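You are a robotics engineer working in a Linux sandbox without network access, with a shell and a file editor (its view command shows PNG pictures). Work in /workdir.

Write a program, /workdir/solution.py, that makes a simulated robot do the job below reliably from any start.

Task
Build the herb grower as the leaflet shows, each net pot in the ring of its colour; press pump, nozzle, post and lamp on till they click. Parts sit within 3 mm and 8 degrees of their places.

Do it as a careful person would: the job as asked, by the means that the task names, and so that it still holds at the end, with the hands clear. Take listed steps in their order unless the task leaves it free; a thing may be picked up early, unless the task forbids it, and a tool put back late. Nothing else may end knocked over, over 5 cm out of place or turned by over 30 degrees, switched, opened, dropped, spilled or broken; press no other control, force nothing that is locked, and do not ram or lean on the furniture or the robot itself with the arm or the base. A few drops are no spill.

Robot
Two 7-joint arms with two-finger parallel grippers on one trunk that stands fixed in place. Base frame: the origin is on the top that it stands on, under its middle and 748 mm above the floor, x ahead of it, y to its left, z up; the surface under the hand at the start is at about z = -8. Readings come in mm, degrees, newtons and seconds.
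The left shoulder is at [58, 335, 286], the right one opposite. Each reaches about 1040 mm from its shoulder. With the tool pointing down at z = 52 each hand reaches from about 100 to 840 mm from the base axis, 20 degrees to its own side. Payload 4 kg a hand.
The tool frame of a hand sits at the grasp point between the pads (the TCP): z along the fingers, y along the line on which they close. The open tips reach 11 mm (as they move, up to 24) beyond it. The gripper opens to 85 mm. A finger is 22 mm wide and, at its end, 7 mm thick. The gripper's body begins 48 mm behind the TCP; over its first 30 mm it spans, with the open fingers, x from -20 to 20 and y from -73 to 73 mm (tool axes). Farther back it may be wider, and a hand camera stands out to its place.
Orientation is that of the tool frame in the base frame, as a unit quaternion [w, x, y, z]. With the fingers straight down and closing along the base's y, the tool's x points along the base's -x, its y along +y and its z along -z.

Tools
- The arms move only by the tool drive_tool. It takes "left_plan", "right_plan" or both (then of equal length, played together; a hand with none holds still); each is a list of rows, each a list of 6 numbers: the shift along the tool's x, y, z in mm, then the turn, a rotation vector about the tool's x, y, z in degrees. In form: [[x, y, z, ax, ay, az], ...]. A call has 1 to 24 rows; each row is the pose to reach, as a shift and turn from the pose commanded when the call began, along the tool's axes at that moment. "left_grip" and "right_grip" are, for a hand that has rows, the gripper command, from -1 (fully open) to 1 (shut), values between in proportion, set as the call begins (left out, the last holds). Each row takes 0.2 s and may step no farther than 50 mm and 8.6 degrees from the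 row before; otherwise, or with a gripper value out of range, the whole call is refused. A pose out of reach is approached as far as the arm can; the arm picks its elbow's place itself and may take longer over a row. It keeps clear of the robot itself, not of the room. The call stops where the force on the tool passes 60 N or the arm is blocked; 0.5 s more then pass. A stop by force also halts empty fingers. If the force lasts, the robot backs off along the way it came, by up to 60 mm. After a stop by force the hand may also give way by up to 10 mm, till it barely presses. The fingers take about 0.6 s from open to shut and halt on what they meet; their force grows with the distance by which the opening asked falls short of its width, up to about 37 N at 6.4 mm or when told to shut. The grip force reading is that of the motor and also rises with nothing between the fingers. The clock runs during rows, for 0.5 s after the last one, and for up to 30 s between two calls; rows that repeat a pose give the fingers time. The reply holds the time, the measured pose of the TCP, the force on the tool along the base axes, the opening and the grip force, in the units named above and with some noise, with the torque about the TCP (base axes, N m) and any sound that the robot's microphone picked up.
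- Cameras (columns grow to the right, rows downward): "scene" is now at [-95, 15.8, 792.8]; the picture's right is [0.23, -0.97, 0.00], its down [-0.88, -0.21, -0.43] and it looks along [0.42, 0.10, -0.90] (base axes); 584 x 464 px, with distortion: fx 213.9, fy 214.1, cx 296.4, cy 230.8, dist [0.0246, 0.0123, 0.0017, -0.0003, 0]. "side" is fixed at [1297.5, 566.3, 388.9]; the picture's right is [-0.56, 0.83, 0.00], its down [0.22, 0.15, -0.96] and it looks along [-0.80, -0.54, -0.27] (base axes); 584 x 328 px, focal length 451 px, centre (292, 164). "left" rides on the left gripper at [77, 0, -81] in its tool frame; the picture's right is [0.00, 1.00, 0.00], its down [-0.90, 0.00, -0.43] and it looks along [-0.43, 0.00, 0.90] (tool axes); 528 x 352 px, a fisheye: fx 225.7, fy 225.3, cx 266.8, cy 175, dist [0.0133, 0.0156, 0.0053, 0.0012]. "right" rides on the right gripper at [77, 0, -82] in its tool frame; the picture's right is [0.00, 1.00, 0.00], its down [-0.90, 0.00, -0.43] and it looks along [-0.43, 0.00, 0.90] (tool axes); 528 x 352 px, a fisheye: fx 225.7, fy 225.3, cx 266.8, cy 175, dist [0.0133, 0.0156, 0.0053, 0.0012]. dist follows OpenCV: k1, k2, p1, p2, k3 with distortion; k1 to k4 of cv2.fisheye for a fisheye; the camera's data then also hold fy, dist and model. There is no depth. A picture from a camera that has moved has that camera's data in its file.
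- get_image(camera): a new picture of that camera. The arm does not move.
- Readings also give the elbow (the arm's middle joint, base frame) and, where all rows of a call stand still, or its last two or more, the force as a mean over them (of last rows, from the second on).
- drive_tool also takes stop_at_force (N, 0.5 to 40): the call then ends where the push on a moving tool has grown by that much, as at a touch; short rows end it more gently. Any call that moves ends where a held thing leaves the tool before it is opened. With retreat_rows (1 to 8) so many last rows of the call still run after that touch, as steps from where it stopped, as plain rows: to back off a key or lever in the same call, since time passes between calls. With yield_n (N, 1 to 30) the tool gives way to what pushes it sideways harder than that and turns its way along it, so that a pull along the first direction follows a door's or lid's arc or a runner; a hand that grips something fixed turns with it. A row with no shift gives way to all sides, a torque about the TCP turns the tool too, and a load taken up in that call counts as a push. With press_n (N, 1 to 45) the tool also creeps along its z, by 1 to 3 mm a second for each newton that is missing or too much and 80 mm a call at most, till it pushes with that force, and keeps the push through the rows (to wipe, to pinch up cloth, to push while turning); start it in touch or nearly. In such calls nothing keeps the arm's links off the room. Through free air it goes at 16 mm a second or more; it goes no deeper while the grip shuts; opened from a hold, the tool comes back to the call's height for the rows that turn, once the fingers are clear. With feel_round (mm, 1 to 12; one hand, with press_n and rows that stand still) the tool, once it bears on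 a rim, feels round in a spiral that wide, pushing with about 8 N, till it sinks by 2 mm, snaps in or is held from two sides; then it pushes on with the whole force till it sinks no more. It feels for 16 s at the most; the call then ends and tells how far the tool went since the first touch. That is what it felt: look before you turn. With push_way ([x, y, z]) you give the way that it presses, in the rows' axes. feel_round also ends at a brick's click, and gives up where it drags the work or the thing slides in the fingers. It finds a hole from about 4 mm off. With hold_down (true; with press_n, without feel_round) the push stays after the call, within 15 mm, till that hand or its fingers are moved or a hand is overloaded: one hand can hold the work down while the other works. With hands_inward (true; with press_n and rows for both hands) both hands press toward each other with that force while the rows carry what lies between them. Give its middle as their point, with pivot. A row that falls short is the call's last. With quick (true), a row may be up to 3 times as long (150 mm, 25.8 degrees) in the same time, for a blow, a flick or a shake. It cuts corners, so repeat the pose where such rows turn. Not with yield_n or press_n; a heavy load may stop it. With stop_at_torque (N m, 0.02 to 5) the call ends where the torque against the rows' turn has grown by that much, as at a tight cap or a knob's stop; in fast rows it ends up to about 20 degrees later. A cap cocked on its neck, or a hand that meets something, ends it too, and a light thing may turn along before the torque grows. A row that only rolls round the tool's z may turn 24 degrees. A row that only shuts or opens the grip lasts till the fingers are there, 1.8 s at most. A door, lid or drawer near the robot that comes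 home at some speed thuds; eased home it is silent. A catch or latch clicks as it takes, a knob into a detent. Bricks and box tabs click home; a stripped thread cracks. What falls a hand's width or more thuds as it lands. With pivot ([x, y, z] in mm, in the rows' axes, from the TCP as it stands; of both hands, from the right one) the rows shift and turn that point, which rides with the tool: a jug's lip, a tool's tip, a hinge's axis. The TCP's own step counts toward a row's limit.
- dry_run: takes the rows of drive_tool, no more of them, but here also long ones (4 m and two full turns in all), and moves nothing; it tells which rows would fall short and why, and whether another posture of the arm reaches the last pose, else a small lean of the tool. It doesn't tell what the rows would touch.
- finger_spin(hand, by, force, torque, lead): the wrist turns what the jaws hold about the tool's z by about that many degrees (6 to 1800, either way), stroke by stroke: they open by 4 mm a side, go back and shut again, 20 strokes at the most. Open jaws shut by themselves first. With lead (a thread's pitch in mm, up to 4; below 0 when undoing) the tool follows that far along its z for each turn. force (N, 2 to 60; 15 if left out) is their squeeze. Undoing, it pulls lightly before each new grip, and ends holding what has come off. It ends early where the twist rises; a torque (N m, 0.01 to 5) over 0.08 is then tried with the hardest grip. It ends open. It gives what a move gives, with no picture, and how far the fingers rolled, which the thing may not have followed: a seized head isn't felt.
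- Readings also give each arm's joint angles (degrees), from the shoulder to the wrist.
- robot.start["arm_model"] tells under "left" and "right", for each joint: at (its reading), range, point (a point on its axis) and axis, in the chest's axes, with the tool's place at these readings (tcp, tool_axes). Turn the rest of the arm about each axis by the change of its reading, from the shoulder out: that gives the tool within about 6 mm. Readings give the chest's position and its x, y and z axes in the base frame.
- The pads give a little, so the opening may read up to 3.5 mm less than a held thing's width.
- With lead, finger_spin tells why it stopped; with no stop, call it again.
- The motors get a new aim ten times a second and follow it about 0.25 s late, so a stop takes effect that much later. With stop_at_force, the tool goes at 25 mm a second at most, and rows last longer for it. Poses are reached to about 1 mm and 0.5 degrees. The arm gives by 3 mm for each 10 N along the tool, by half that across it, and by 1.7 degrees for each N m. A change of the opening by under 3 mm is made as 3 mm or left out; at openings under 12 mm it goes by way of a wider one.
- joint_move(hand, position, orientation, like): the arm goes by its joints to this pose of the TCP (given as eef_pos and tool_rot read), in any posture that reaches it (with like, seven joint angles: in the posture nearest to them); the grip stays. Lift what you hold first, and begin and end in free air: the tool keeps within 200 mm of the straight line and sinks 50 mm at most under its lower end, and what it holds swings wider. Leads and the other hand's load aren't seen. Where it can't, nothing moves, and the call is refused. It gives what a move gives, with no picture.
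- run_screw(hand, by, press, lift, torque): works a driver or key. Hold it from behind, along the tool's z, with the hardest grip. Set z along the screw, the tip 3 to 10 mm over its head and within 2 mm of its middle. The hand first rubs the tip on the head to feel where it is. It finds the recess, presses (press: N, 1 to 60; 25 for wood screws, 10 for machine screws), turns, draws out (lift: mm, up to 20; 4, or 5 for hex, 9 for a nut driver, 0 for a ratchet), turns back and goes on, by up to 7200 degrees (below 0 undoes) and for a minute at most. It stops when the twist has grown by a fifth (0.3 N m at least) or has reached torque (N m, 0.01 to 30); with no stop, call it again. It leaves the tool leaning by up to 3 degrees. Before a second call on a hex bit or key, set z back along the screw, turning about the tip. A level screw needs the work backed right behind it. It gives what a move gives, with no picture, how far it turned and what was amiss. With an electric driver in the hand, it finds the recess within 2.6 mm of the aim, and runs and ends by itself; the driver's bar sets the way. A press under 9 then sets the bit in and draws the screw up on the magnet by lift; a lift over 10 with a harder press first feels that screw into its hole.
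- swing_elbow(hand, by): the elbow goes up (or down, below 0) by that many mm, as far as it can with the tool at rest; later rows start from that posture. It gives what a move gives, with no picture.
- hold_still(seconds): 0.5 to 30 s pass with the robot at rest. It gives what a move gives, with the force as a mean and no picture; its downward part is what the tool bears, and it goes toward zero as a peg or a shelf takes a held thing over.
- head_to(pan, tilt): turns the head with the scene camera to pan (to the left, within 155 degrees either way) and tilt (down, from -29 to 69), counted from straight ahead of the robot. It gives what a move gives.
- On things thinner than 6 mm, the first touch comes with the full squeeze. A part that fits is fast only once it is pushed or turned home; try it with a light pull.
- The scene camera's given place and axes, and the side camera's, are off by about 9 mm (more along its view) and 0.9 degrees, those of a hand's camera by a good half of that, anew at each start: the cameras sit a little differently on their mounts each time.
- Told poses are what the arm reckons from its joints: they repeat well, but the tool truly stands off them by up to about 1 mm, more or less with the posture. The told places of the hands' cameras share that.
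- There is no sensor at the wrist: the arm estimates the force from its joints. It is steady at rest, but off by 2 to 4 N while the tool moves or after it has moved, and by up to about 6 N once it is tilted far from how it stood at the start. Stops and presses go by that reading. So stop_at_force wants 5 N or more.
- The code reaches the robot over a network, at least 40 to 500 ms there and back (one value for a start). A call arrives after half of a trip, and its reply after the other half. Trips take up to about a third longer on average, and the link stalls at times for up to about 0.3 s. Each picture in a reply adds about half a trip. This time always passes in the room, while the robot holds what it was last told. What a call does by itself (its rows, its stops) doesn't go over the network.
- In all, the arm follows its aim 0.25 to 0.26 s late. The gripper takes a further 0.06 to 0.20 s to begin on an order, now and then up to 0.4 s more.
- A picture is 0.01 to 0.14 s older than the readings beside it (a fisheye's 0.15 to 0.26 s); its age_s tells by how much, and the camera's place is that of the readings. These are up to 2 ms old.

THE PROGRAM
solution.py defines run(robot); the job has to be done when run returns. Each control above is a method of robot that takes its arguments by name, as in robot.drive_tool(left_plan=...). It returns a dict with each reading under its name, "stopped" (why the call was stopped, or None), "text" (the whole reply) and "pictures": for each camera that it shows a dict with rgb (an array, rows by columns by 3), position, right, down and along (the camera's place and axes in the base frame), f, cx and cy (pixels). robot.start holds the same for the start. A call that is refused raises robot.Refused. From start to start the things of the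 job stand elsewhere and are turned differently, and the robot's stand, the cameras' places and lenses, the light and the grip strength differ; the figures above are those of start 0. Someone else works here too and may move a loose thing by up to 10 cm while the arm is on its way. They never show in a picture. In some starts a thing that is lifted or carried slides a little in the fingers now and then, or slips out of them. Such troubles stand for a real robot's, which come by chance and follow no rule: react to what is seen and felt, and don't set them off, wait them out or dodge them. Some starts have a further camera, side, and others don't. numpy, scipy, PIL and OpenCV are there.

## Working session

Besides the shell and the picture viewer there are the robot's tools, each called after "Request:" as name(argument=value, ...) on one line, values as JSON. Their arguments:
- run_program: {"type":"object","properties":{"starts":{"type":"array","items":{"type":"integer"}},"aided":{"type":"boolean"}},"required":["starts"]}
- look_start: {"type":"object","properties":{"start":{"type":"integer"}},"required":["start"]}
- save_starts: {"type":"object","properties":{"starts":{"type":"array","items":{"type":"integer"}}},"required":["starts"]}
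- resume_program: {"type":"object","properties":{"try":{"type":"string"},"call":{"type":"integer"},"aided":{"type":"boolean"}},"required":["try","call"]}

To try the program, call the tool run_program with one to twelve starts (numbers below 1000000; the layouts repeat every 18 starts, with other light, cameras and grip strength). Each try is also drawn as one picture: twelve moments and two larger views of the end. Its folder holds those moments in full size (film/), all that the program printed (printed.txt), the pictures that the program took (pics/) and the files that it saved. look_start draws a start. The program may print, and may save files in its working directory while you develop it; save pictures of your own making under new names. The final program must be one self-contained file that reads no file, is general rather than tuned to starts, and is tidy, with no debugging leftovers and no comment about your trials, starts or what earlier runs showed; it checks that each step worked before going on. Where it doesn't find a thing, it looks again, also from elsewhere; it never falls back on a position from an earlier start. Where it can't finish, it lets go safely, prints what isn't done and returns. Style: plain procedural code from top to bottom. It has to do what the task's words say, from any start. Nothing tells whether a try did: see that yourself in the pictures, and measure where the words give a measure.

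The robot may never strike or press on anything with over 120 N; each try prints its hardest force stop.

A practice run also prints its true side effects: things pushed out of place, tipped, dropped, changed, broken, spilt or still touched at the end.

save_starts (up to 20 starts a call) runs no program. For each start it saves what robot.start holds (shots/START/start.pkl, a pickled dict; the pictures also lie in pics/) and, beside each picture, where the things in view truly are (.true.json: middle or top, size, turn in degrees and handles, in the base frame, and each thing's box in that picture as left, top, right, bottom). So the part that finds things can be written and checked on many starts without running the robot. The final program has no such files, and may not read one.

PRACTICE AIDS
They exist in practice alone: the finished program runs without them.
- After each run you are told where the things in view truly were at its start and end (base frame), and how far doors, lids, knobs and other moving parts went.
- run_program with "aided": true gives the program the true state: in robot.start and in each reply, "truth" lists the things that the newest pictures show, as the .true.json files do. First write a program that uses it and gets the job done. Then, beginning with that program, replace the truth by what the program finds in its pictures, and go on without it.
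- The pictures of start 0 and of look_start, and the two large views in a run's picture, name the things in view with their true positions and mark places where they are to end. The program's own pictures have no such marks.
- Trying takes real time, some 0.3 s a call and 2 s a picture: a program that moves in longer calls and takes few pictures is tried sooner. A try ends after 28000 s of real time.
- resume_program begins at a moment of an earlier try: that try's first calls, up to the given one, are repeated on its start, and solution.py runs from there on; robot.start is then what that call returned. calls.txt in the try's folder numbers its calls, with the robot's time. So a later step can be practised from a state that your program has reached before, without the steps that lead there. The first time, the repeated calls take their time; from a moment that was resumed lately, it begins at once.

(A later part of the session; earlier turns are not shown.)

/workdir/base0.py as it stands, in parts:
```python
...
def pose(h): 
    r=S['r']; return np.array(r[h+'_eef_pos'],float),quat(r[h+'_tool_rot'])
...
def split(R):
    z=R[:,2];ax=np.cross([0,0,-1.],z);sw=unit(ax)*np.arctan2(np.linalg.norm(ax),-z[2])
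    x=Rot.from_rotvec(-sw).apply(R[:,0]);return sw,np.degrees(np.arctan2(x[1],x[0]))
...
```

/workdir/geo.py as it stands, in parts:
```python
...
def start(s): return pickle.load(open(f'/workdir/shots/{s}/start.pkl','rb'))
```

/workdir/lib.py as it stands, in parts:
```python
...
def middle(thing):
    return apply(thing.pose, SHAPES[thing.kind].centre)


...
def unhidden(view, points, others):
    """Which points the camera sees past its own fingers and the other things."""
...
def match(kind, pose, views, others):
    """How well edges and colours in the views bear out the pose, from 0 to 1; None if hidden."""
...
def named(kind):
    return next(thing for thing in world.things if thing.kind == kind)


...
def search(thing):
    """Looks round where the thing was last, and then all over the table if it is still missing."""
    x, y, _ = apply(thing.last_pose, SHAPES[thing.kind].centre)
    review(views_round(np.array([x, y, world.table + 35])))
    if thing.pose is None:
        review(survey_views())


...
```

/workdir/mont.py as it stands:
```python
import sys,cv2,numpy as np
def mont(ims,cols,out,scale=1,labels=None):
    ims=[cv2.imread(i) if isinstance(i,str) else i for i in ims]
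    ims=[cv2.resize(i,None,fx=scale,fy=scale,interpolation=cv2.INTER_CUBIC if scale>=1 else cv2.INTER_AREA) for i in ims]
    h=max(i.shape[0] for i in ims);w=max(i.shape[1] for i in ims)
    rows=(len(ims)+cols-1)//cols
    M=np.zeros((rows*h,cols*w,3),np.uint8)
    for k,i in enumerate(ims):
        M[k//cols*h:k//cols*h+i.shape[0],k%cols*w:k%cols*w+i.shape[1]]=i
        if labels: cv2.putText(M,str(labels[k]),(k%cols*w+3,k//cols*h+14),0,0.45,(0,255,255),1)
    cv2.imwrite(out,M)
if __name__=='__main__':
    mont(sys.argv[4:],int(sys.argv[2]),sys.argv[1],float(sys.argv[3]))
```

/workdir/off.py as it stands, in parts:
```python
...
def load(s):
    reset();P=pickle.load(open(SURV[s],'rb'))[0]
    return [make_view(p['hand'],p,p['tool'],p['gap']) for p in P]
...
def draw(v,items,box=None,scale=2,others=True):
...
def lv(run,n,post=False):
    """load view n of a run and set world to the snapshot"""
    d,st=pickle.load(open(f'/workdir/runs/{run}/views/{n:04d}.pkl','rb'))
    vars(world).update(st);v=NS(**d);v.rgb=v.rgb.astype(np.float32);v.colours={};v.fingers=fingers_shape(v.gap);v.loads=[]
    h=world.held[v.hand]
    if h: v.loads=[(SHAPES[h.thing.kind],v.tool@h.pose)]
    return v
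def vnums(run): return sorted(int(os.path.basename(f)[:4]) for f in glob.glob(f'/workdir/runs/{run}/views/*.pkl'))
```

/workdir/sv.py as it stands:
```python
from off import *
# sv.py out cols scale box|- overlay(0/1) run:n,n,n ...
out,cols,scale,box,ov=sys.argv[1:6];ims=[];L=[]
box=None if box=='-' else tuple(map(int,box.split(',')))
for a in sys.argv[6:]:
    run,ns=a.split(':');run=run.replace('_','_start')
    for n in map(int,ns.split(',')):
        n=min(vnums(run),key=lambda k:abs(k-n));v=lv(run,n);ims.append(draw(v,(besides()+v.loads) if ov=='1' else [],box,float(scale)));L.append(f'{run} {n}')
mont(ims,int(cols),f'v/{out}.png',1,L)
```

Request:
resume_program(try="014_start8", call=82)

```text
start 8: the program ran to its end; ended at 235 s after 2 calls; force stops 0; side effects: herb grower pump is still touched; picture: runs/015_start8/film.png
truly, at the start (base frame, mm): herb grower tank middle [496.0, 27.0, 32.0], turned 103.0 degrees; filter block middle [620.0, 302.0, 14.0], turned 20.0 degrees; level float middle [411.0, 283.0, 38.0], turned -164.0 degrees; planting deck middle [227.0, 376.0, 11.0], turned -96.0 degrees; green net pot middle [576.0, 461.0, 20.0], turned 5.0 degrees; peat pellet middle [643.0, 55.0, 23.0], turned 171.0 degrees; seedling dome middle [568.0, 276.0, 13.0], turned 102.0 degrees; yellow net pot middle [604.0, 374.0, 20.0], turned 16.0 degrees; peat pellet middle [517.0, 276.0, 23.0], turned -168.0 degrees; seedling dome middle [526.0, 186.0, 13.0], turned -168.0 degrees; purple net pot middle [616.0, -142.0, 20.0], turned 23.0 degrees; peat pellet middle [663.0, -76.0, 23.0], turned 20.0 degrees; seedling dome middle [532.0, -140.0, 13.0], turned 102.0 degrees; red net pot middle [604.0, 219.0, 20.0], turned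 -11.0 degrees; peat pellet middle [694.0, -157.0, 23.0], turned 107.0 degrees; seedling dome middle [454.0, 170.0, 13.0], turned -168.0 degrees
truly, at the end (base frame, mm): herb grower tank middle [496.0, 27.0, 32.0], turned 103.0 degrees; filter block middle [620.0, 302.0, 14.0], turned 20.0 degrees; level float middle [411.0, 283.0, 38.0], turned -164.0 degrees; planting deck middle [227.0, 376.0, 11.0], turned -96.0 degrees; green net pot middle [576.0, 461.0, 20.0], turned 5.0 degrees; peat pellet middle [643.0, 55.0, 23.0], turned 171.0 degrees; seedling dome middle [568.0, 276.0, 13.0], turned 102.0 degrees; yellow net pot middle [604.0, 374.0, 20.0], turned 16.0 degrees; peat pellet middle [517.0, 276.0, 23.0], turned -168.0 degrees; seedling dome middle [526.0, 186.0, 13.0], turned -168.0 degrees; purple net pot middle [616.0, -142.0, 20.0], turned 23.0 degrees; peat pellet middle [663.0, -76.0, 23.0], turned 20.0 degrees; seedling dome middle [532.0, -140.0, 13.0], turned 102.0 degrees; red net pot middle [604.0, 219.0, 20.0], turned -11.0 degrees; peat pellet middle [694.0, -157.0, 23.0], turned 107.0 degrees; seedling dome middle [454.0, 170.0, 13.0], turned -168.0 degrees
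left_joint angles [175.3, -70.0, 93.4, 85.8, 70.4, 88.4, -95.4]
left_elbow [453.1, 350.0, 434.8]
left_eef_pos [506.7, 40.7, 122.4]
right_joint angles [-21.2, 13.4, 13.4, 92.7, -3.3, 74.4, 85.2]
text clock: 233.4
left_eef_pos: [506.7, 40.7, 122.4]
left_tool_rot: [-0.001, 0.991, 0.132, 0.004]
left_force: [0.9, -0.1, -1.0]
left_ft_torque: [-0.16, 0.23, 0.07]
left_finger_gap: 42.0
left_finger_force: 45.1
left_joint angles: [175.3, -70.0, 93.4, 85.8, 70.4, 88.4, -95.4]
left_elbow: [453.1, 350.0, 434.8]
left hand out of reach, approached as far as the arm can: row 1
right_eef_pos: [401.7, -538.9, 300.0]
right_tool_rot: [-0.001, 0.906, 0.423, 0.0]
right_force: [0.3, 1.2, -0.8]
right_ft_torque: [-0.24, -0.12, 0.05]
right_finger_gap: 60.0
right_finger_force: 0.1
right_joint angles: [-21.2, 13.4, 13.4, 92.7, -3.3, 74.4, 85.2]
right_elbow: [149.9, -371.1, 694.8]
chest position: [-0.0, -0.1, 285.8]
chest axes: [[1.0, 0.0, 0.0], [0.0, 1.0, 0.0], [0.0, 0.0, 1.0]]
head pan, tilt: [11.9, 55.2]
hardest press of base, trunk or arm so far: 70 N
stops so far: 3
left hand would fall short: row 1 (row 1: joint 1 at its end (1 is at the shoulder); short by 12.0 mm and 0.0 degrees; another posture of the arm reaches the last pose)
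clock: 234.9
left_eef_pos: [506.7, 40.7, 122.3]
left_tool_rot: [-0.001, 0.991, 0.132, 0.004]
left_force: [0.9, 0.0, -0.8]
left_ft_torque: [-0.18, 0.24, 0.07]
left_finger_gap: 42.0
left_finger_force: 45.3
left_joint angles: [175.3, -70.1, 93.4, 85.8, 70.4, 88.4, -95.4]
left_elbow: [453.1, 350.0, 434.8]
left hand out of reach, approached as far as the arm can: row 1 (row 1: joint 1 at its end (1 is at the shoulder); short by 12.0 mm and 0.0 degrees)
right_eef_pos: [401.7, -538.9, 300.0]
right_tool_rot: [-0.001, 0.906, 0.423, 0.0]
right_force: [-0.1, 0.8, -0.6]
right_ft_torque: [-0.19, -0.19, 0.04]
right_finger_gap: 60.0
right_finger_force: 0.1
right_joint angles: [-21.2, 13.4, 13.4, 92.6, -3.3, 74.4, 85.2]
right_elbow: [149.9, -371.1, 694.8]
left joints allow a turn about the tool's z of: [270.0, -80.0]
chest position: [-0.0, -0.1, 285.8]
chest axes: [[1.0, 0.0, 0.0], [0.0, 1.0, 0.0], [0.0, 0.0, 1.0]]
head pan, tilt: [11.9, 55.2]
hardest press of base, trunk or arm so far: 70 N
stops so far: 3
```

```bash
cd /workdir && python lg.py 014_12 '#93' 45 0 | cut -c1-150; python - <<'E'
import pickle,glob,numpy as np
np.set_printoptions(suppress=True,precision=0,linewidth=200)
for f in sorted(glob.glob('shots/*/start.pkl'),key=lambda f:int(f.split('/')[1])):
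    s=pickle.load(open(f,'rb'))
    print(f.split('/')[1],np.array(s['left_joint angles']),np.array(s['right_joint angles']),np.array(s['left_eef_pos']),np.array(s['right_eef_pos']))
E
python sv.py a 3 1.5 100,60,430,330 1 014_12:56,70,78,87,94,97
```

```text
 #93 236.5s swing r n0 [474.7 -139.3 115.8 |-0.1 0.2 y15.7] F [ 0.9 -0.3 -1.5] gap 42.0/32
 view 94 right
 <load right 0.48 [475.0 -139.3 82.0 |0.1 -0.5 y105.7] in tool d [-0.2 0.1 -1.5] rot [0. 0.8 0.1]
 <track tank 0.70 0.70 [474.3 -141.3 -7.1 |0 0 y105.5] d[-1.4 0.5 -0.5 |0 0 y-0.2]
 #95 r n3 [474.8 -141.2 115.4 |-0.2 0.8 y15.2] F [-0.6 0.3 -0.7] gap 42.0/31
 #96 r n6 [474.6 -140.7 46.6 |-0.2 0.8 y15.7] F [-0.8 -0.1 -1.3] gap 42.0/32
 view 97 right
 <load right 0.33 [474.6 -140.8 12.8 |0.1 0.1 y105.7] in tool d [0. 0. 0.] rot [-0. -0. 0.]
 <track tank 0.76 0.76 [474.0 -141.6 -6.8 |0 0 y105.6] d[-0.2 0.4 0.3 |0 0 y0.0]
 #98 r n3 [473.9 -142.1 43.2 |-0.2 0.8 y15.7] F [1.1 0.1 0.2] gap 42.0/31
 #99 r n2 [473.7 -140.9 43.2 |-0.2 0.8 y15.7] F [ 0.3 -0.2 -0.2] gap 42.0/31
 #100 r n8 [473.9 -140.8 42.9 |-0.2 0.8 y15.7] F [0.5 0.5 0.5] gap 42.0/31 STOP row 4 touch
 #101 r n3 [474.0 -142.2 47.2 |-0.2 0.8 y15.7] F [ 0.1 0.5 -1.1] gap 42.0/31
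 view 102 right
 <load right 0.29 [474.0 -142.3 13.4 |0.1 0.1 y105.7] in tool d [0. 0. 0.] rot [-0. -0. 0.]
 <track tank 0.77 0.77 [474.0 -141.6 -6.8 |0 0 y105.6] d[0 -0.1 0 |0 0 y0.0]
 #103 r n3 [474.0 -140.8 42.9 |-0.7 0.7 y15.6] F [-0.3 -0.2 -0.2] gap 42.0/31
 #104 r n2 [474.2 -141.7 42.8 |-0.7 0.7 y15.7] F [-0.6 0.1 -0.5] gap 42.0/31
 #105 r n8 [474.1 -141.8 42.8 |-0.7 0.7 y15.7] F [-0.2 -0.7 0. ] gap 42.0/31 STOP row 3 touch
 #106 r n3 [473.9 -141.5 47.5 |-0.1 0.2 y15.7] F [-0.4 -0.1 -1.2] gap 42.0/32
 view 107 right
 <load right 0.32 [474.2 -141.5 13.7 |0.1 -0.5 y105.7] in tool d [0. 0. 0.] rot [-0. -0. 0.]
 <track tank 0.79 0.79 [474.0 -141.7 -7.0 |0 0 y105.6] d[-0.1 0 -0.2 |0 0 y0]
 #108 r n3 [475.8 -142.1 42.8 |-0.1 0.8 y15.7] F [0.2 0.7 1.6] gap 42.0/31
 #109 r n8 [475.5 -142.4 42.8 |-0.2 0.9 y15.7] F [ 0.3 -1. 0.5] gap 42.0/31 STOP row 4 touch
 #110 r n3 [474.3 -141.1 46.8 |-0.2 0.9 y15.2] F [-0.1 -0.5 -1.2] gap 42.0/31
 view 111 right
 <load right 0.30 [474.2 -141.2 13.0 |0 0.2 y105.1] in tool d [0. 0. 0.] rot [-0. -0. 0.]
 <track tank 0.76 0.76 [474.0 -141.6 -7.1 |0 0 y105.6] d[0.2 0 0 |0 0 y0.1]
 #112 r n3 [473.2 -141.3 43.0 |-0.2 0.9 y15.7] F [ 0.1 -1. -0.2] gap 42.0/31
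 #113 r n2 [471.4 -141.4 43.0 |-0.4 0.9 y15.7] F [ 0.5 -1.1 -1. ] gap 42.0/31
 #114 r n8 [471.4 -141.3 43.0 |-0.2 0.9 y15.7] F [ 0.7 -1. -0.6] gap 42.0/31 STOP row 3 touch
 #115 r n3 [473.8 -141.3 47.0 |-0.3 0.3 y15.6] F [-0.7 0.3 -1.1] gap 42.0/31
 view 116 right
 <load right 0.31 [474.0 -141.4 13.2 |0 -0.4 y105.5] in tool d [0. 0. 0.] rot [-0. -0. 0.]
 <track tank 0.77 0.77 [474.2 -141.4 -6.6 |0 0 y105.6] d[0.2 -0.2 0.5 |0 0 y-0.1]
 #117 r n3 [474.0 -140.2 42.8 |-0.2 0.8 y15.7] F [1. 0.4 1. ] gap 42.0/31
 #118 r n8 [473.9 -140.3 42.8 |-0.2 0.9 y15.7] F [1. 0. 1.5] gap 42.0/32 STOP row 4 touch
 #119 r n3 [474.8 -141.3 47.0 |-0.2 0.8 y15.7] F [-0.7 0. -0.9] gap 42.0/31
 view 120 right
 <load right 0.32 [474.8 -141.4 13.2 |0.1 0.1 y105.7] in tool d [0. 0. 0.] rot [-0. -0. 0.]
 <track tank 0.76 0.76 [474.1 -141.6 -6.9 |0 0 y105.5] d[-0.2 0.1 -0.3 |0 0 y0]
 #121 r n3 [473.9 -143.0 43.2 |-0.7 0.7 y15.7] F [ 0.2 0.1 -0.4] gap 42.0/31
 #122 r n8 [474.2 -142.8 42.8 |-0.7 0.7 y15.7] F [-0.2 -0.1 0.2] gap 42.0/31 STOP row 4 touch
 #123 r n5 [473.8 -143.4 115.6 |-0.7 0.7 y15.7] F [ 0.2 0.1 -0.9] gap 42.0/31
(467 lines)
0 [-24.  32. -53.  81.  25.  79. 151.] [-34.  31. -73.  82.  29.  88. 143.] [522. 267. 283.] [ 476. -264.  334.]
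1 [-50.  40. -88.  88.  40.  90. 142.] [ 33.  16. -11.  88.   3.  76. 136.] [468. 344. 310.] [372. -56. 307.]
2 [ -2.  21. -40.  87.  14.  77. 140.] [-19.  18. -55.  90.  15.  79. 143.] [438. 139. 299.] [ 420. -187.  319.]
3 [  19.   14.   39.   86.   -9.   83. -159.] [ 46.  23.  -0.  88.   0.  69. 134.] [453. 407. 346.] [376.   0. 249.]
4 [-45.  30. -78.  90.  30.  84. 145.] [  5.  24. -34.  89.  14.  71. 138.] [452. 302. 313.] [ 444. -119.  265.]
5 [-22.  32. -55.  90.  27.  73. 142.] [  4.  20. -35.  80.  11.  84. 142.] [493. 229. 249.] [ 441. -128.  339.]
6 [-40.  26. -70.  85.  24.  86. 150.] [ 10.  18. -26.  80.   8.  84. 145.] [460. 291. 337.] [ 442. -127.  343.]
7 [126. -40.  77.  88.  40.  99. 135.] [ 44.  18.  -1.  78.   0.  84. 136.] [443. 316. 357.] [376. -22. 344.]
8 [115. -40.  74.  98.  39.  94. 138.] [ 44.  21.  -2.  86.   1.  73. 134.] [411. 355. 324.] [376. -11. 277.]
9 [  30.   20.   64.   93.  -18.   79. -143.] [ 42.  20.  -4.  88.   1.  71. 134.] [443. 443. 307.] [376. -19. 270.]
10 [   5.   31.   43.   79.  -21.   79. -142.] [ 44.  19.  -1.  78.   0.  83. 134.] [524. 502. 273.] [376.  -8. 336.]
11 [112. -39.  73.  97.  37.  95. 140.] [ 44.  18.  -0.  78.   0.  85. 136.] [406. 362. 337.] [375. -24. 348.]
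12 [-12.  18. -45.  95.  13.  72. 145.] [-16.  19. -54.  84.  15.  85. 142.] [422. 183. 283.] [ 426. -174.  353.]
13 [-11.  18. -24.  93.   7.  71. 165.] [ -1.  21. -36.  95.  13.  68. 142.] [467. 276. 276.] [ 434. -152.  256.]
14 [ -58.   22.    1.   81.   -0.   76. -121.] [ 45.  19.  -0.  79.   0.  83. 135.] [300. 729. 292.] [376. -13. 333.]
15 [  2.  13. -27.  87.   6.  81. 151.] [-17.  20. -52.  97.  16.  71. 141.] [424. 178. 340.] [ 420. -189.  273.]
16 [-33.  32. -67.  91.  30.  77. 142.] [ 19.  26. -23.  81.  10.  75. 138.] [475. 264. 271.] [455. -66. 276.]
17 [-17.  29. -52.  80.  22.  82. 145.] [  2.  22. -38.  83.  14.  79. 139.] [500. 214. 307.] [ 443. -123.  312.]
18 [-12.  19. -48.  92.  14.  76. 142.] [-38.  38. -78.  94.  38.  79. 135.] [426. 173. 298.] [ 472. -271.  255.]
19 [-33.  40. -78.  91.  40.  82. 132.] [  7.  22. -32.  85.  12.  76. 140.] [482. 251. 262.] [ 445. -114.  296.]
20 [-11.  20. -46.  93.  14.  73. 142.] [-21.  18. -57.  88.  15.  83. 143.] [426. 171. 286.] [ 419. -190.  340.]
21 [  29.   23.   57.   91.  -20.   76. -150.] [ 12.  36. -28.  70.  16.  77. 141.] [478. 405. 286.] [536. -89. 252.]
22 [-14.  17. -27.  92.   8.  73. 166.] [ 13.  35. -28.  67.  16.  81. 142.] [462. 285. 288.] [536. -86. 273.]
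23 [-30.  38. -72.  89.  36.  80. 134.] [ 20.  10. -21.  87.   4.  83. 139.] [488. 239. 261.] [362. -99. 354.]
24 [-19.  22. -38.  94.  14.  70. 158.] [  7.  24. -32.  90.  13.  70. 139.] [473. 268. 261.] [ 446. -115.  258.]
25 [  36.   25.   61.   83.  -22.   85. -155.] [ 20.  27. -22.  82.  10.  72. 137.] [499. 359. 325.] [456. -60. 255.]
26 [  3.  22. -37.  85.  14.  77. 139.] [-23.  18. -59.  89.  16.  82. 143.] [444. 121. 300.] [ 417. -195.  336.]
27 [  18.   12.   48.   89.   -9.   84. -150.] [ 48.  22.   0.  76.   0.  82. 132.] [423. 457. 351.] [376.  16. 320.]
28 [   2.   24.   37.   86.  -15.   74. -144.] [ 43.  19.  -3.  82.   1.  79. 135.] [484. 502. 273.] [376. -19. 317.]
29 [  29.   24.   59.   79.  -20.   88. -151.] [ 47.  22.  -0.  83.   0.  74. 133.] [499. 398. 343.] [376.   9. 279.]
30 [-16.  14. -44.  97.  10.  73. 150.] [ -8.  20. -46.  91.  15.  75. 141.] [411. 206. 294.] [ 431. -160.  292.]
31 [-25.  32. -66.  80.  29.  86. 141.] [  1.  21. -38.  84.  13.  80. 140.] [494. 227. 319.] [ 440. -133.  317.]
32 [  31.   27.   56.   89.  -23.   76. -153.] [ 17.  23. -22.  80.   9.  78. 141.] [508. 368. 270.] [451. -88. 302.]
33 [ -8.  14. -37.  91.   9.  77. 150.] [  2.  22. -36.  92.  14.  70. 140.] [419. 189. 318.] [ 440. -135.  263.]
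34 [  38.   32.   73.   88.  -30.   83. -144.] [ 12.  25. -27.  88.  12.  69. 138.] [500. 378. 289.] [450. -97. 248.]
35 [135. -45.  69.  99.  41.  98. 113.] [  1.  20. -38.  80.  12.  84. 141.] [391. 242. 328.] [ 439. -135.  342.]
36 [-31.  37. -78.  82.  36.  90. 136.] [-36.  38. -78.  92.  38.  81. 135.] [486. 243. 320.] [ 476. -265.  268.]
54 [  2.  18. -33.  84.  10.  80. 144.] [-11.  20. -47.  93.  15.  74. 142.] [436. 144. 324.] [ 426. -172.  288.]
```

View /workdir/v/a.png

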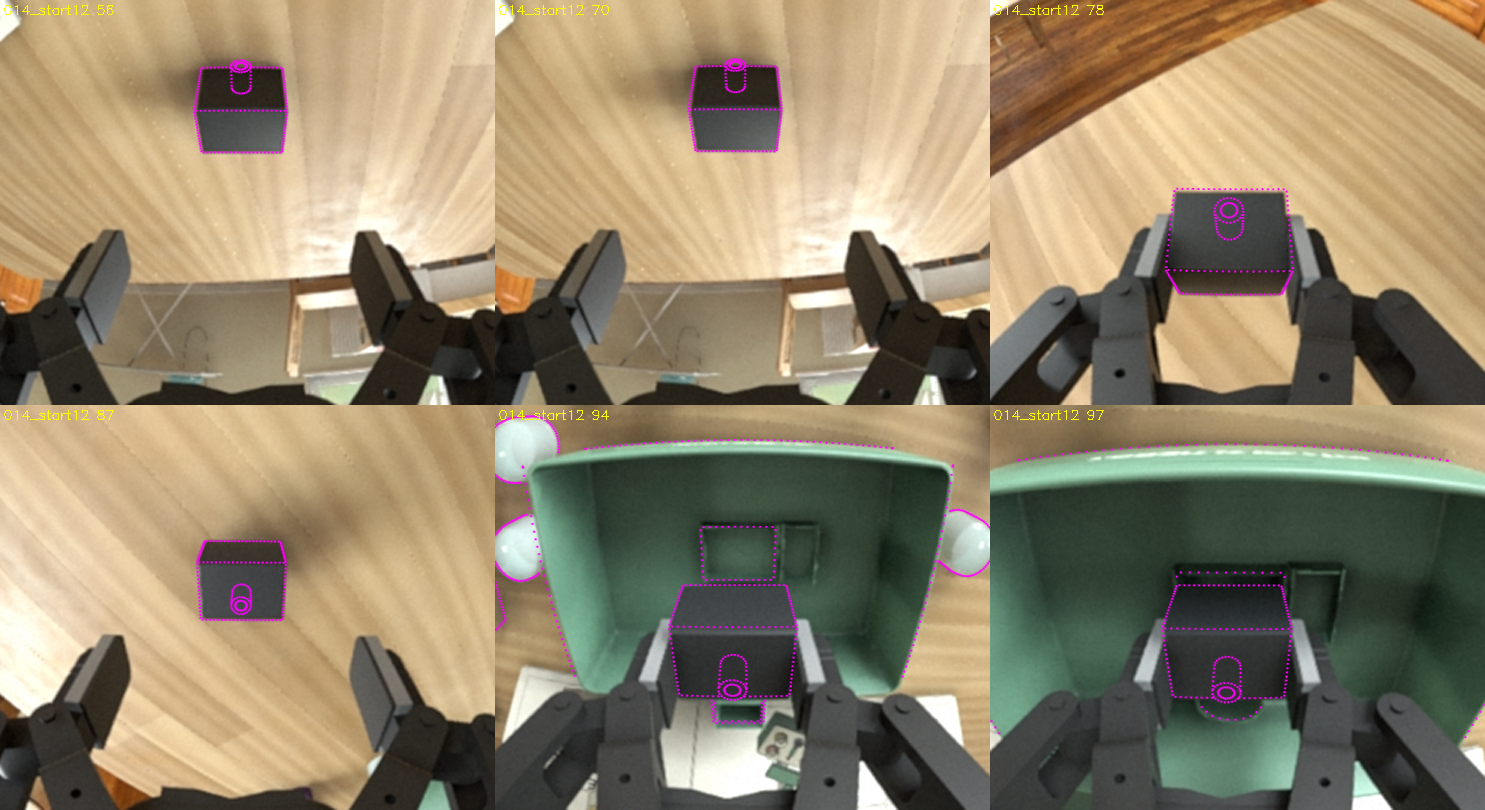

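```bash
cd /workdir && cat > t10.py <<'E'
from off import *
run='014_start12'
ns=[n for n in vnums(run) if n<=49]
vs=[lv(run,n) for n in ns]
lv(run,40);p=named('pump')
ims=[];L=[]
for n,v in zip(ns,vs):
    if n<=40 and unhidden(v,middle(p)[None],[])[0]:
        ims.append(draw(v,[p],14,240));L.append(str(n))
    elif n>40: ims.append(draw(v,v.loads,34,240));L.append(str(n))
mont(ims,6,'v/a.png',1,L)
E
python t10.py; grep -n "track pump" runs/014_start12/log.txt | head -3
```

```text
46: <track pump 0.58 0.58 [379.9 -6.9 9.4 |-6.8 -89.7 y-94.4] d[0.2 0.0 0.3 |0.0 -0.6 y0.0] 
76: <track pump 0.27 0.27 [495.8 -459.9 9.6 |-90.0 0.2 y179.7] d[0.0 -0.0 0.0 |0.0 0.0 y0.0] 
89:  <track pump 0.41 0.41 [495.5 -460.4 9.6 |-90.0 -0.0 y179.8] d[0.3 0.0 -0.5 |-0.0 0.2 y0.0] 
```

View /workdir/v/a.png

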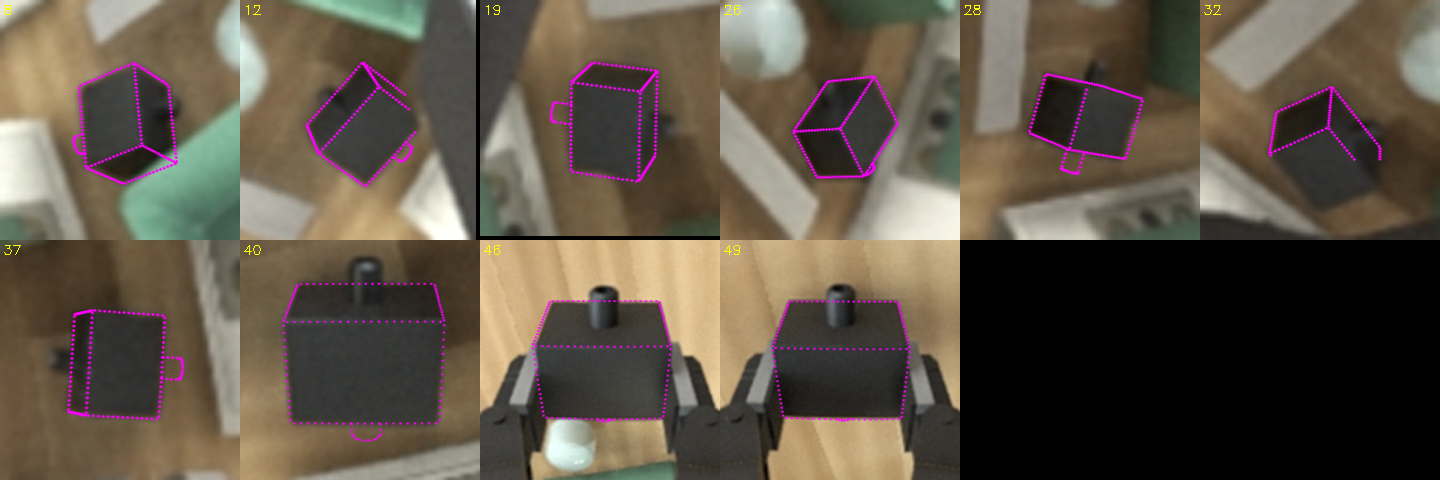

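```bash
cd /workdir
cat > an.py <<'E'
import sys,re,glob
# an.py run-prefix... : anomalies only
for a in sys.argv[1:]:
  for f in sorted(glob.glob('/workdir/runs/%s%s/log.txt'%(a.replace('_','_start'),'' if '_' in a else '_*'))):
    print('##',f.split('/')[3]);kind='';call=0;out=[];seq=[];nt=0
    for l in open(f):
        s=l.strip()
        m=re.match(r'#(\d+)',s)
        if m: call=int(m[1])
        if s.startswith('====='): kind=s[6:].split(' call')[0];nt=0
        if s.startswith('<plan_move'):
            if 'None' in s: out.append(f'{kind} {call} no plan')
        if s.startswith('>put'): seq.append(kind.split()[-1][:4]+':'+('L' if ' left ' in s else 'R')+('' if 'seat True' in s else '*'))
        if s.startswith('<measure_load'):
            nt+=1
            if nt==3: out.append(f'{kind} {call} retry')
            m=re.match(r'<measure_load \w+ \S+ (\S+) .* d \[(.*?)\] rot \[(.*?)\]',s)
            if m:
                d=[float(x) for x in m[2].split()];r=[float(x) for x in m[3].split()]
                if m[1]=='None' or float(m[1])<.4 or max(map(abs,d))>2.5 or max(map(abs,r))>3: out.append(f'{kind} {call} load {m[1]} d{d} r{r}')
        if s.startswith(('<take False','<put False','>search','>press_with','Traceback','#REF','END','>drag','>push')) or (s.startswith('<sits_right') and 'False' in s): out.append(f'{kind} {call} {s[:70]}')
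        if 'HEARD' in s and 'HEARD snap' not in s or ('STOP' in s and 'touch' not in s): out.append(f'{kind} {call} '+s[s.index('HEARD') if 'HEARD' in s else s.index('STOP'):][:90])
        if 'HEARD snap' in s: seq.append('snap%.0f'%float(re.search(r'F \[(.*?)\]',s)[1].split()[2]))
        if ' joint ' in s and call>4: out.append(f'{kind} {call} joint_move')
    print('  ',' '.join(x for x in seq if x[:3] not in('pot','pel','dom') or '*' in x));print('\n'.join('   '+o for o in (out if len(out)<16 else out[:13]+['...%d more'%len(out)]+out[-2:])))
E
python an.py 014_1 014_2 014_3 014_5; python lg.py 014_1 'lamp|cap' 60 0 | cut -c1-140
```

```text
## 014_start1
   pump:L* pump:L* pump:L snap29 nozz:L snap18 floa:L filt:L deck:L pot:L* cap:L post:L* post:L snap30 lamp:L* lamp:L snap22
   pump 56 <take False
   pump 65 load 0.75 d[-1.3, -0.1, -3.1] r[0.4, 0.4, 0.2]
   nozzle 119 <sits_right nozzle False 0.73 0.88
   dome 347 load 0.80 d[-0.2, 0.6, -1.2] r[-0.4, -3.3, 0.0]
   lamp 476 >search lamp
   lamp 485 <take False  cpu5.9
   lamp 523 END calls 523 clock 941.3 real 1364 cpu 118
## 014_start2
   pump:R snap29 nozz:R snap25 floa:R filt:L* filt:R deck:R cap:R post:R* post:R snap22 lamp:L snap23
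   pump 48 load 0.38 d[0.0, 0.0, 0.0] r[-0.0, 0.0, 0.0]
   nozzle 85 <sits_right nozzle False 0.57 0.78
   lamp 465 END calls 465 clock 861.6 real 1221 cpu 92
## 014_start3
   pump:L snap30 nozz:L snap22 floa:L filt:L deck:L cap:L post:L* post:L snap18 lamp:L snap12
   nozzle 88 <sits_right nozzle False 0.64 0.84
   deck 145 load 0.72 d[0.5, 0.2, 4.8] r[-0.2, -0.5, 0.2]
   deck 155 retry
   purple pot 163 >search purple pot
   purple pot 173 <take False  cpu6.1
   lamp 458 END calls 458 clock 973.2 real 1294 cpu 94
## 014_start5
   pump:L snap27 nozz:R snap18 floa:R filt:L deck:R cap:L post:L* post:R post:R snap22 lamp:R snap24
   pump 48 load 0.35 d[0.0, 0.0, 0.0] r[0.0, 0.0, -0.0]
   nozzle 93 >press_with_tips nozzle right
   nozzle 103 <sits_right nozzle False 0.62 0.78
   filter 153 retry
   deck 172 STOP row 5 (right hand): the held thing left the tool
   deck 172 <take False
   deck 172 >search deck
   deck 191 load 0.78 d[-0.1, -0.2, 3.3] r[0.2, -0.3, 0.1]
   dome 348 >search dome
   dome 357 <take False  cpu5.7
   post 473 load 0.69 d[-1.1, 0.1, -3.5] r[0.1, 0.4, 0.1]
   post 481 retry
   post 502 <put False  cpu2.1
   lamp 542 END calls 542 clock 988.6 real 1383 cpu 109
===== cap call 409 table -10.2
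<plan_move cap PLAN cap left cost 0.8 seat True gaps 34/52/44 from [628.7 29.2 22.5 |0 0 y-106.0] to [477.1 32.3 88.3 |0 0 y-74.5]
 #410 l n6 [628.9 29.1 98.0 |0.1 -0.1 y-105.6] F [-1.3 1.4 1. ] gap 85.2/0
 view 411 left
 <track cap 0.77 0.77 [629.0 30.2 -10.2 |0 0 y3.8] d[0.3 1.0 0 |0 0 y-0.2]
 <track deck 0.69 0.69 [452.7 57.9 52.5 |0 0 y45.3] d[1.1 -0.6 0 |0 0 y-0.1]
 <track post 0.65 0.65 [512.0 266.6 -0.2 |57.3 69.4 y50.4] d[1.4 0 -0.1 |0 0.1 y0]
 #412 l n3 [628.5 30.7 93.6 |-0.1 0.1 y-106.4] F [0.3 0.8 0.4] gap 52.4/0
 #413 l n17 [629.1 30.1 22.9 |-0.1 0.1 y-106.4] F [0.1 0.4 3.4] gap 52.4/0
 #414 l n1 [629.1 30.1 22.9 |-0.1 0.1 y-106.4] F [0.1 0.4 3.5] gap 33.6/32
 #415 l n6 [628.8 30.5 110.8 |-0.1 0.1 y-106.4] F [-1.2 1.8 -3.4] gap 33.6/31
<take True
 #416 l n6 [478.9 32.8 135.3 |-0.3 0 y-74.6] F [-0.4 -0.9 -0.3] gap 33.6/31
 view 417 left
 <load left 0.85 [478.4 32.7 102.5 |-0.9 -0.4 y35.7] in tool d [-0.3 0.4 -0.3] rot [ 0.1 0.8 -0. ]
 <track deck 0.79 0.79 [451.9 57.1 52.3 |0 0 y45.6] d[-1.1 0 -0.2 |0 0 y0.3]
 #418 l n3 [477.8 31.5 134.7 |0.9 0.4 y-75.0] F [-0.8 0.2 -1.9] gap 33.6/32
 #419 l n4 [478.6 31.6 104.1 |0.3 0.4 y-74.5] F [-1. 0.3 2.2] gap 33.6/32
 view 420 left
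 <load left 0.80 [477.8 31.5 71.9 |-1.0 -0.3 y35.8] in tool d [ 0.2 0.1 -0.5] rot [ 0.1 0.7 -0. ]
 <track deck 0.73 0.73 [452.2 57.1 52.5 |0 0 y45.5] d[0.2 -0.2 0.2 |0 0 y-0.1]
 #421 l n3 [478.9 31.0 100.2 |1.2 0.7 y-75.0] F [-1.6 0.2 1.4] gap 33.6/32
 #422 l n8 [478.9 31.1 95.3 |1.2 0.7 y-75.0] F [-2.1 2.5 1.5] gap 33.6/31 STOP row 5 touch
 >press left 89.29 11
  #423 l n2 [478.5 31.9 92.5 |1.2 0.7 y-75.0] F [-1.6 2. 0.8] gap 33.6/32
  #424 l n2 [478.6 31.2 89.7 |1.2 0.7 y-75.0] F [-0.1 1.5 0.6] gap 33.6/31
  #425 l n2 [478.7 31.4 88.3 |1.2 0.5 y-75.0] F [-1. 2.2 3.2] gap 33.6/32
 #426 l n1 [478.8 31.5 86.9 |1.2 0.5 y-75.0] F [-0.7 1. 1.3] gap 44.4/0
 #427 l n4 [479.1 31.3 134.3 |1.3 0.6 y-75.0] F [-0.9 1.7 -1. ] gap 44.4/0
<put True
 view 428 left
 <track deck 0.78 0.78 [452.5 56.7 52.5 |0 0 y45.5] d[-0.1 -0.5 0.1 |0 0 y0]
 <sits_right cap True 0.76 0.54
===== lamp call 468 table -10.2
<plan_move lamp PLAN lamp left cost 0.8 seat True gaps 25/43/35 from [703.2 373.2 19.8 |0 0 y-41.3] to [394.0 113.1 227.6 |0 0 y-44.3]
 #469 l n14 [703.1 373.7 89.1 |-0.1 -0.2 y-41.5] F [-0.8 0. -1. ] gap 85.2/0
 view 470 left
 <track lamp 0.74 0.74 [699.9 376.0 -10.2 |0 0 y49.1] d[0 1.3 0 |0 0 y0.4]
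 #471 l n3 [702.2 373.1 84.1 |-0.1 0.3 y-40.9] F [0.1 0.8 1. ] gap 42.4/0
 #472 l n2 [702.7 374.5 84.2 |-0.1 0.3 y-40.9] F [-0.3 -0.6 0.3] gap 42.4/0
 #473 l n15 [702.6 374.7 19.7 |-0.2 0.3 y-40.9] F [-0.1 -0.3 0.2] gap 42.4/0
 #474 l n1 [702.6 374.8 19.8 |-0.1 0.3 y-40.9] F [-0.1 -0.3 0.2] gap 15.6/0
 #475 l n1 [702.6 374.8 19.8 |-0.1 0.3 y-40.9] F [-0.1 -0.3 0.2] gap 42.4/0
 #476 l n6 [702.6 374.4 100.8 |-0.1 0.3 y-40.9] F [ 0.3 0. -1.3] gap 42.4/0
 >search lamp
  #477 l n22 [717.1 377.7 186.6 |0.1 -0.3 y120.2] F [-1.3 -0.5 -0.5] gap 85.2/0
  #478 861.5s swing l n0 [716.8 377.8 186.2 |0.1 -0.3 y120.0] F [-1.9 0.9 -0.1] gap 85.2/0
  view 479 left
  #480 l n16 [732.9 342.7 191.3 |5.5 -14.2 y20.3] F [-1.5 0.1 -2.1] gap 85.2/0
  view 481 left
  #482 l n16 [743.6 306.1 186.3 |-0.2 0.5 y-80.2] F [ 0.3 0.5 -0.5] gap 85.2/0
  view 483 left
  #484 l n10 [706.0 318.5 187.8 |0.1 -0.2 y-140.1] F [-0.9 0.7 -0.4] gap 85.2/0
  #485 875.5s swing l n0 [707.0 318.8 187.3 |0.2 -0.2 y-139.9] F [-0.4 0.6 0.1] gap 85.2/0
  view 486 left
  <track lamp 0.00 0.00 [699.9 376.0 -10.2 |0 0 y49.1] d[0 0 0.0 |0 0 y0.0]
 <search cpu5.4
<take False cpu5.9
===== lamp call 486 table -10.2
<plan_move lamp PLAN lamp left cost 4.9 seat False gaps 25/43/43 from [782.1 324.7 23.1 |-13.4 -15.6 y-40.8] to [574.2 371.8 20.2 |-19.1 -11
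(115 lines)
```

View /workdir/runs/014_start1/film.png

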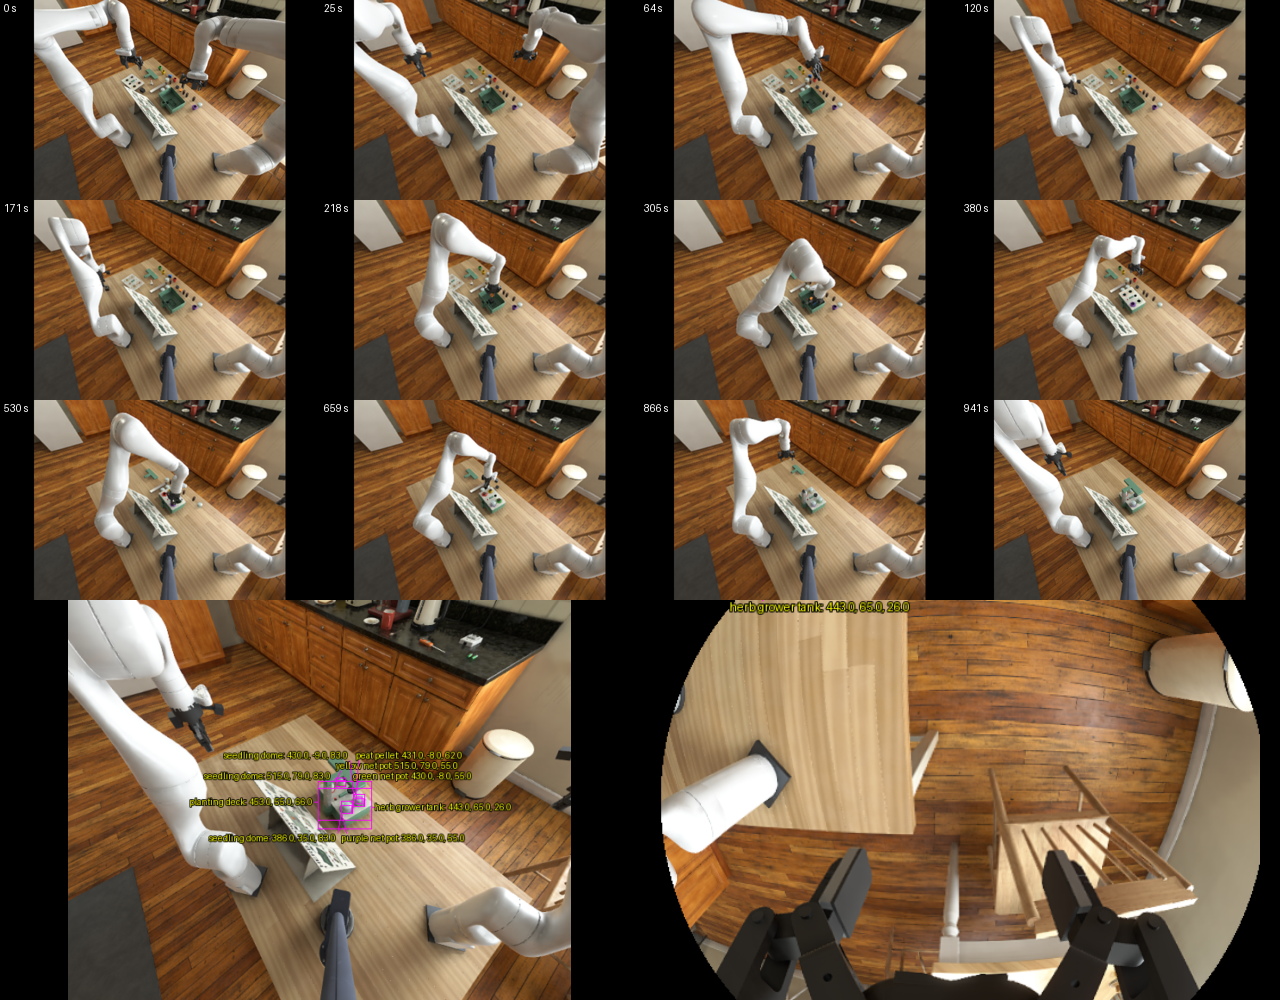

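```bash
cd /workdir && python lg.py 014_5 '#90' 22 0 | cut -c1-130; echo; python lg.py 014_5 '#146' 16 0 | cut -c1-130; echo; python lg.py 014_5 '#169' 5 0 | cut -c1-150;echo; python lg.py 014_5 '#464' 24 0 | cut -c1-130;echo; python lg.py 014_5 '#502' 22 0 | cut -c1-130
```

```text
  #90 r n2 [528.8 -135.4 62.4 |0.6 0.2 y-4.6] F [-0.5 -1.3 33.4] gap 27.6/32
  #91 r n4 [522.1 -137.0 62.4 |0 1.3 y-4.4] F [ 0.9 1.4 -2.8] gap 27.6/32
 #92 r n1 [522.6 -137.1 63.5 |0 1.3 y-4.4] F [ 0.1 1.4 -1.2] gap 46.0/0
 #93 r n4 [522.7 -136.8 105.9 |0 1.3 y-4.4] F [-1. 0.7 -1.5] gap 46.0/0
<put True
 >press_with_tips nozzle right
  #94 r n3 [526.8 -136.8 105.5 |-0.2 0.2 y-4.4] F [-0.8 0.1 -1.4] gap 0.0/24
  #95 r n2 [526.5 -135.5 105.5 |-0.2 0.2 y-4.4] F [-0.4 0.2 -1.5] gap 0.0/24
  #96 r n15 [527.1 -135.8 83.2 |-0.2 0.2 y-4.4] F [-0.6 0.8 0.3] gap 0.0/24 STOP row 13 touch
  >press right 72.54 51
   #97 r n2 [527.2 -135.7 83.1 |-0.1 0.2 y-4.4] F [-2. 0.2 5.1] gap 0.0/32
   #98 r n2 [527.1 -135.7 83.1 |-0.2 0.2 y-4.4] F [-2.2 -0.2 10.3] gap 0.0/32
   #99 r n2 [527.1 -135.7 83.0 |-0.1 0.3 y-4.4] F [-3.8 -0.7 15.7] gap 0.0/32
   #100 r n2 [527.1 -135.4 82.8 |-0.1 0.3 y-4.4] F [-5.4 -1.2 21.2] gap 0.0/32
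   #101 r n2 [526.0 -134.7 79.0 |-0.1 0.3 y-4.4] F [-4.8 -0.9 18. ] gap 0.0/32 HEARD snap
   #102 r n3 [525.9 -134.7 79.3 |-0.2 0.4 y-4.4] F [-0.5 1.2 1.7] gap 0.0/24
  #103 r n5 [526.3 -137.2 120.2 |-0.2 0.1 y-4.2] F [-0.7 0.6 -1.3] gap 0.0/24
 view 104 right
 <track tank 0.83 0.83 [519.7 -137.4 -5.8 |0 0 y95.8] d[-0.6 7.3 -0.3 |0 0 y0.3]
 <sits_right nozzle False 0.62 0.78
 #105 r n22 [490.3 -123.7 202.7 |0.3 -0.1 y160.0] F [-0.3 1.1 -1.7] gap 85.1/0
 view 106 right
(748 lines)

 view 146 left
 <load left 0.70 [524.1 -174.1 12.5 |1.7 0.4 y95.3] in tool d [0.8 0.4 1.5] rot [-0.3 -1.8 0.1]
 <track tank 0.59 0.59 [520.1 -136.1 -5.9 |0 0 y95.7] d[-0.1 0.4 -0.1 |0 0 y0.3]
 #147 l n3 [523.7 -167.7 52.5 |-10.4 -1.1 y-84.5] F [-0.4 0.7 0.8] gap 34.0/20
 #148 l n8 [523.8 -168.0 44.2 |-10.3 -1.1 y-84.5] F [-0.9 1.1 1.1] gap 34.0/20 STOP row 8 touch
 >press left 42.08 11
  #149 l n2 [523.9 -168.1 44.2 |-10.3 -1.0 y-84.5] F [-1.8 2.3 5.2] gap 34.0/20
  #150 l n2 [524.1 -168.3 44.2 |-10.3 -1.0 y-84.5] F [-2.7 3.3 8.9] gap 34.0/20
  #151 l n2 [524.1 -168.5 44.1 |-10.5 -1.0 y-84.5] F [-3.6 3.9 12.9] gap 34.0/20
  #152 l n2 [524.0 -168.0 44.1 |-10.5 -1.2 y-84.5] F [-0.6 0.5 2.4] gap 34.0/20
 #153 l n3 [523.3 -167.5 55.5 |-10.3 -1.4 y-84.0] F [-0.1 1. -1.2] gap 34.0/20
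 view 154 left
 <load left 0.72 [523.6 -172.8 12.3 |0.3 -0.2 y95.9] in tool d [-0.4 -0.2 0.7] rot [ 0.3 -0.2 0. ]
 <track tank 0.59 0.59 [520.1 -135.8 -6.3 |0 0 y95.7] d[0.2 0 -0.4 |0 0 y-0.1]
 #155 l n3 [523.5 -167.6 52.4 |-10.4 -1.2 y-84.5] F [ 0.9 1.1 -0.2] gap 34.0/20
 #156 l n8 [524.0 -168.0 44.1 |-10.3 -1.2 y-84.5] F [0.4 1. 0.6] gap 34.0/20 STOP row 8 touch
(666 lines)

 #169 r n2 [352.6 228.9 89.8 |0 0 y15.4] F [ 0.1 0.9 -1.2] gap 28.3/0
 #170 r n14 [352.5 229.1 33.1 |0 0 y15.4] F [-0.5 1.3 -1.2] gap 28.3/0
 #171 r n1 [352.6 229.2 33.2 |0 0 y15.4] F [-1. 1.2 1.8] gap 10.1/42
 #172 r n6 [352.5 229.4 106.1 |0.3 -0.2 y15.5] F [-0.4 1.1 -1.3] gap 0.0/34 STOP row 5 the held thing left the tool
<take False
(630 lines)

 #464 l n24 [399.4 520.5 301.3 |-1.1 -0.1 y-50.6] F [-0.2 1.1 0.9] gap 44.1/0
 #465 l n2 [397.0 539.6 302.8 |0.3 0 y-49.7] F [1.1 1.4 0.3] gap 44.1/0
 #466 r n8 [519.7 -367.1 223.2 |-0.2 0.2 y90.0] F [-0.1 1.5 -0.8] gap 85.1/0
 view 467 right
 <track post 0.42 0.42 [517.1 -378.1 -6.6 |-0.3 0 y6.1] d[-2.3 -8.8 -0.1 |0 0 y6.2]
 #468 r n3 [516.9 -377.7 218.3 |-0.2 0.1 y95.9] F [-1.3 0.9 -0.9] gap 44.1/0
 #469 r n2 [516.5 -376.5 218.5 |-0.2 0.1 y95.9] F [-1. 0.7 -1.1] gap 44.1/0
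 #470 r n13 [517.4 -376.7 168.1 |-0.2 0.1 y95.9] F [-0.1 -0.5 -1.4] gap 44.1/0
 #471 r n1 [517.5 -376.6 168.4 |-0.4 -0.3 y95.9] F [-0.3 -0.5 -0.7] gap 26.4/34
 #472 r n6 [517.3 -376.6 258.5 |-0.2 -0.3 y95.9] F [-0.4 0.4 -2.4] gap 26.4/34
<take True
 #473 r n13 [435.4 -145.4 263.9 |-0.1 0.3 y5.7] F [-0.3 1.1 -1.3] gap 26.4/34
 view 474 right
 <load right 0.69 [433.7 -144.5 92.4 |0.3 -0.1 y-84.1] in tool d [-1.1 0.1 -3.5] rot [0.1 0.4 0.1]
 <track deck 0.88 0.88 [519.3 -136.5 57.1 |0 0 y95.8] d[-0.5 0.5 0.1 |0 0 y0]
 #475 r n3 [436.6 -145.2 263.7 |-0.6 0.2 y5.8] F [-0.5 0.5 -1.6] gap 26.4/34
 #476 r n4 [437.7 -145.1 237.7 |-0.6 0.7 y5.4] F [-0.1 0.5 -1.8] gap 26.4/34
 view 477 right
 <load right 0.73 [433.4 -145.7 65.5 |-0.2 0.5 y-84.5] in tool d [-1.2 -0. 0.8] rot [ 0. -0.3 -0. ]
 <track deck 0.88 0.88 [519.7 -136.3 57.1 |0 0 y95.9] d[0.2 -0.4 0 |0 0 y0.0]
 #478 r n3 [437.3 -144.6 236.4 |-0.6 0.3 y6.0] F [-1.5 0.9 2. ] gap 26.4/34
 #479 r n2 [438.0 -144.6 236.4 |-0.7 0.4 y6.0] F [-2. 0.6 2.4] gap 26.4/34
 #480 r n19 [438.7 -144.5 236.1 |-0.7 0.5 y6.0] F [-1.1 1.8 0.1] gap 26.0/33 STOP row 4 touch
 #481 r n3 [437.8 -145.0 238.7 |-0.1 -0.2 y5.6] F [-0.4 1.1 -1.4] gap 26.0/34
(119 lines)

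 #502 r n4 [439.8 -146.1 266.3 |-0.7 0.9 y5.6] F [-0.9 0.8 -0.9] gap 26.0/33
<put False cpu2.1
===== post call 502 table -4.7
<plan_move post PLAN post right cost 0.5 seat True gaps 26/31/44 from hand to [439.9 -144.1 199.8 |-0.6 1.1 y5.7]
 #503 r n3 [440.4 -144.4 257.2 |-0.2 1.3 y5.6] F [ 0.2 0.3 -0.5] gap 26.0/33
 view 504 right
 <load right 0.75 [433.1 -144.7 83.0 |0.2 0.8 y-84.3] in tool d [-1. 0. -0.2] rot [-0.2 -0.7 -0. ]
 <track deck 0.89 0.89 [519.2 -136.7 57.1 |0 0 y95.7] d[-0.1 0.6 0 |0 0 y0]
 #505 r n3 [439.9 -144.1 257.6 |-0.6 0.2 y5.6] F [-0.3 -0.1 -1.7] gap 26.0/34
 #506 r n3 [438.6 -144.4 240.6 |-0.1 0.5 y5.5] F [-0.1 1.7 -1.2] gap 26.0/33
 view 507 right
 <load right 0.82 [430.9 -144.6 66.7 |0.2 1.0 y-84.4] in tool d [-1.2 -0.1 -0.4] rot [ 0.1 -1. -0. ]
 <track deck 0.88 0.88 [519.3 -136.5 57.2 |0 0 y95.8] d[0.2 -0.1 0.1 |0 0 y0.0]
 #508 r n3 [440.1 -143.9 236.2 |-0.6 -0.1 y5.5] F [-0.8 0.5 -1.4] gap 26.0/34
 #509 r n2 [439.1 -143.9 236.3 |-0.6 -0.1 y5.5] F [-0.8 1. -0.9] gap 26.0/33
 #510 r n18 [439.1 -144.0 199.6 |-0.6 -0.1 y5.5] F [-0.8 0.1 3.8] gap 26.0/33
 >press right 195.37 22 229.37
  #511 r n2 [439.6 -143.8 199.5 |-0.6 0 y5.5] F [-1.4 -0.5 9.4] gap 26.0/34
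  #512 r n2 [439.7 -143.5 199.5 |-0.7 -0.1 y5.5] F [-1.7 -0.9 15. ] gap 26.0/34
  #513 r n2 [440.3 -143.9 199.0 |-0.4 -0.3 y5.6] F [-2.3 -0.7 20.3] gap 26.0/33
  #514 r n2 [440.5 -143.9 197.9 |-0.1 -0.8 y5.6] F [-3. -2.3 21.8] gap 26.0/33 HEARD snap
  #515 r n3 [440.3 -143.9 197.9 |-0.2 -0.9 y5.6] F [ 1.5 -0.8 4.2] gap 26.0/34
(65 lines)
```

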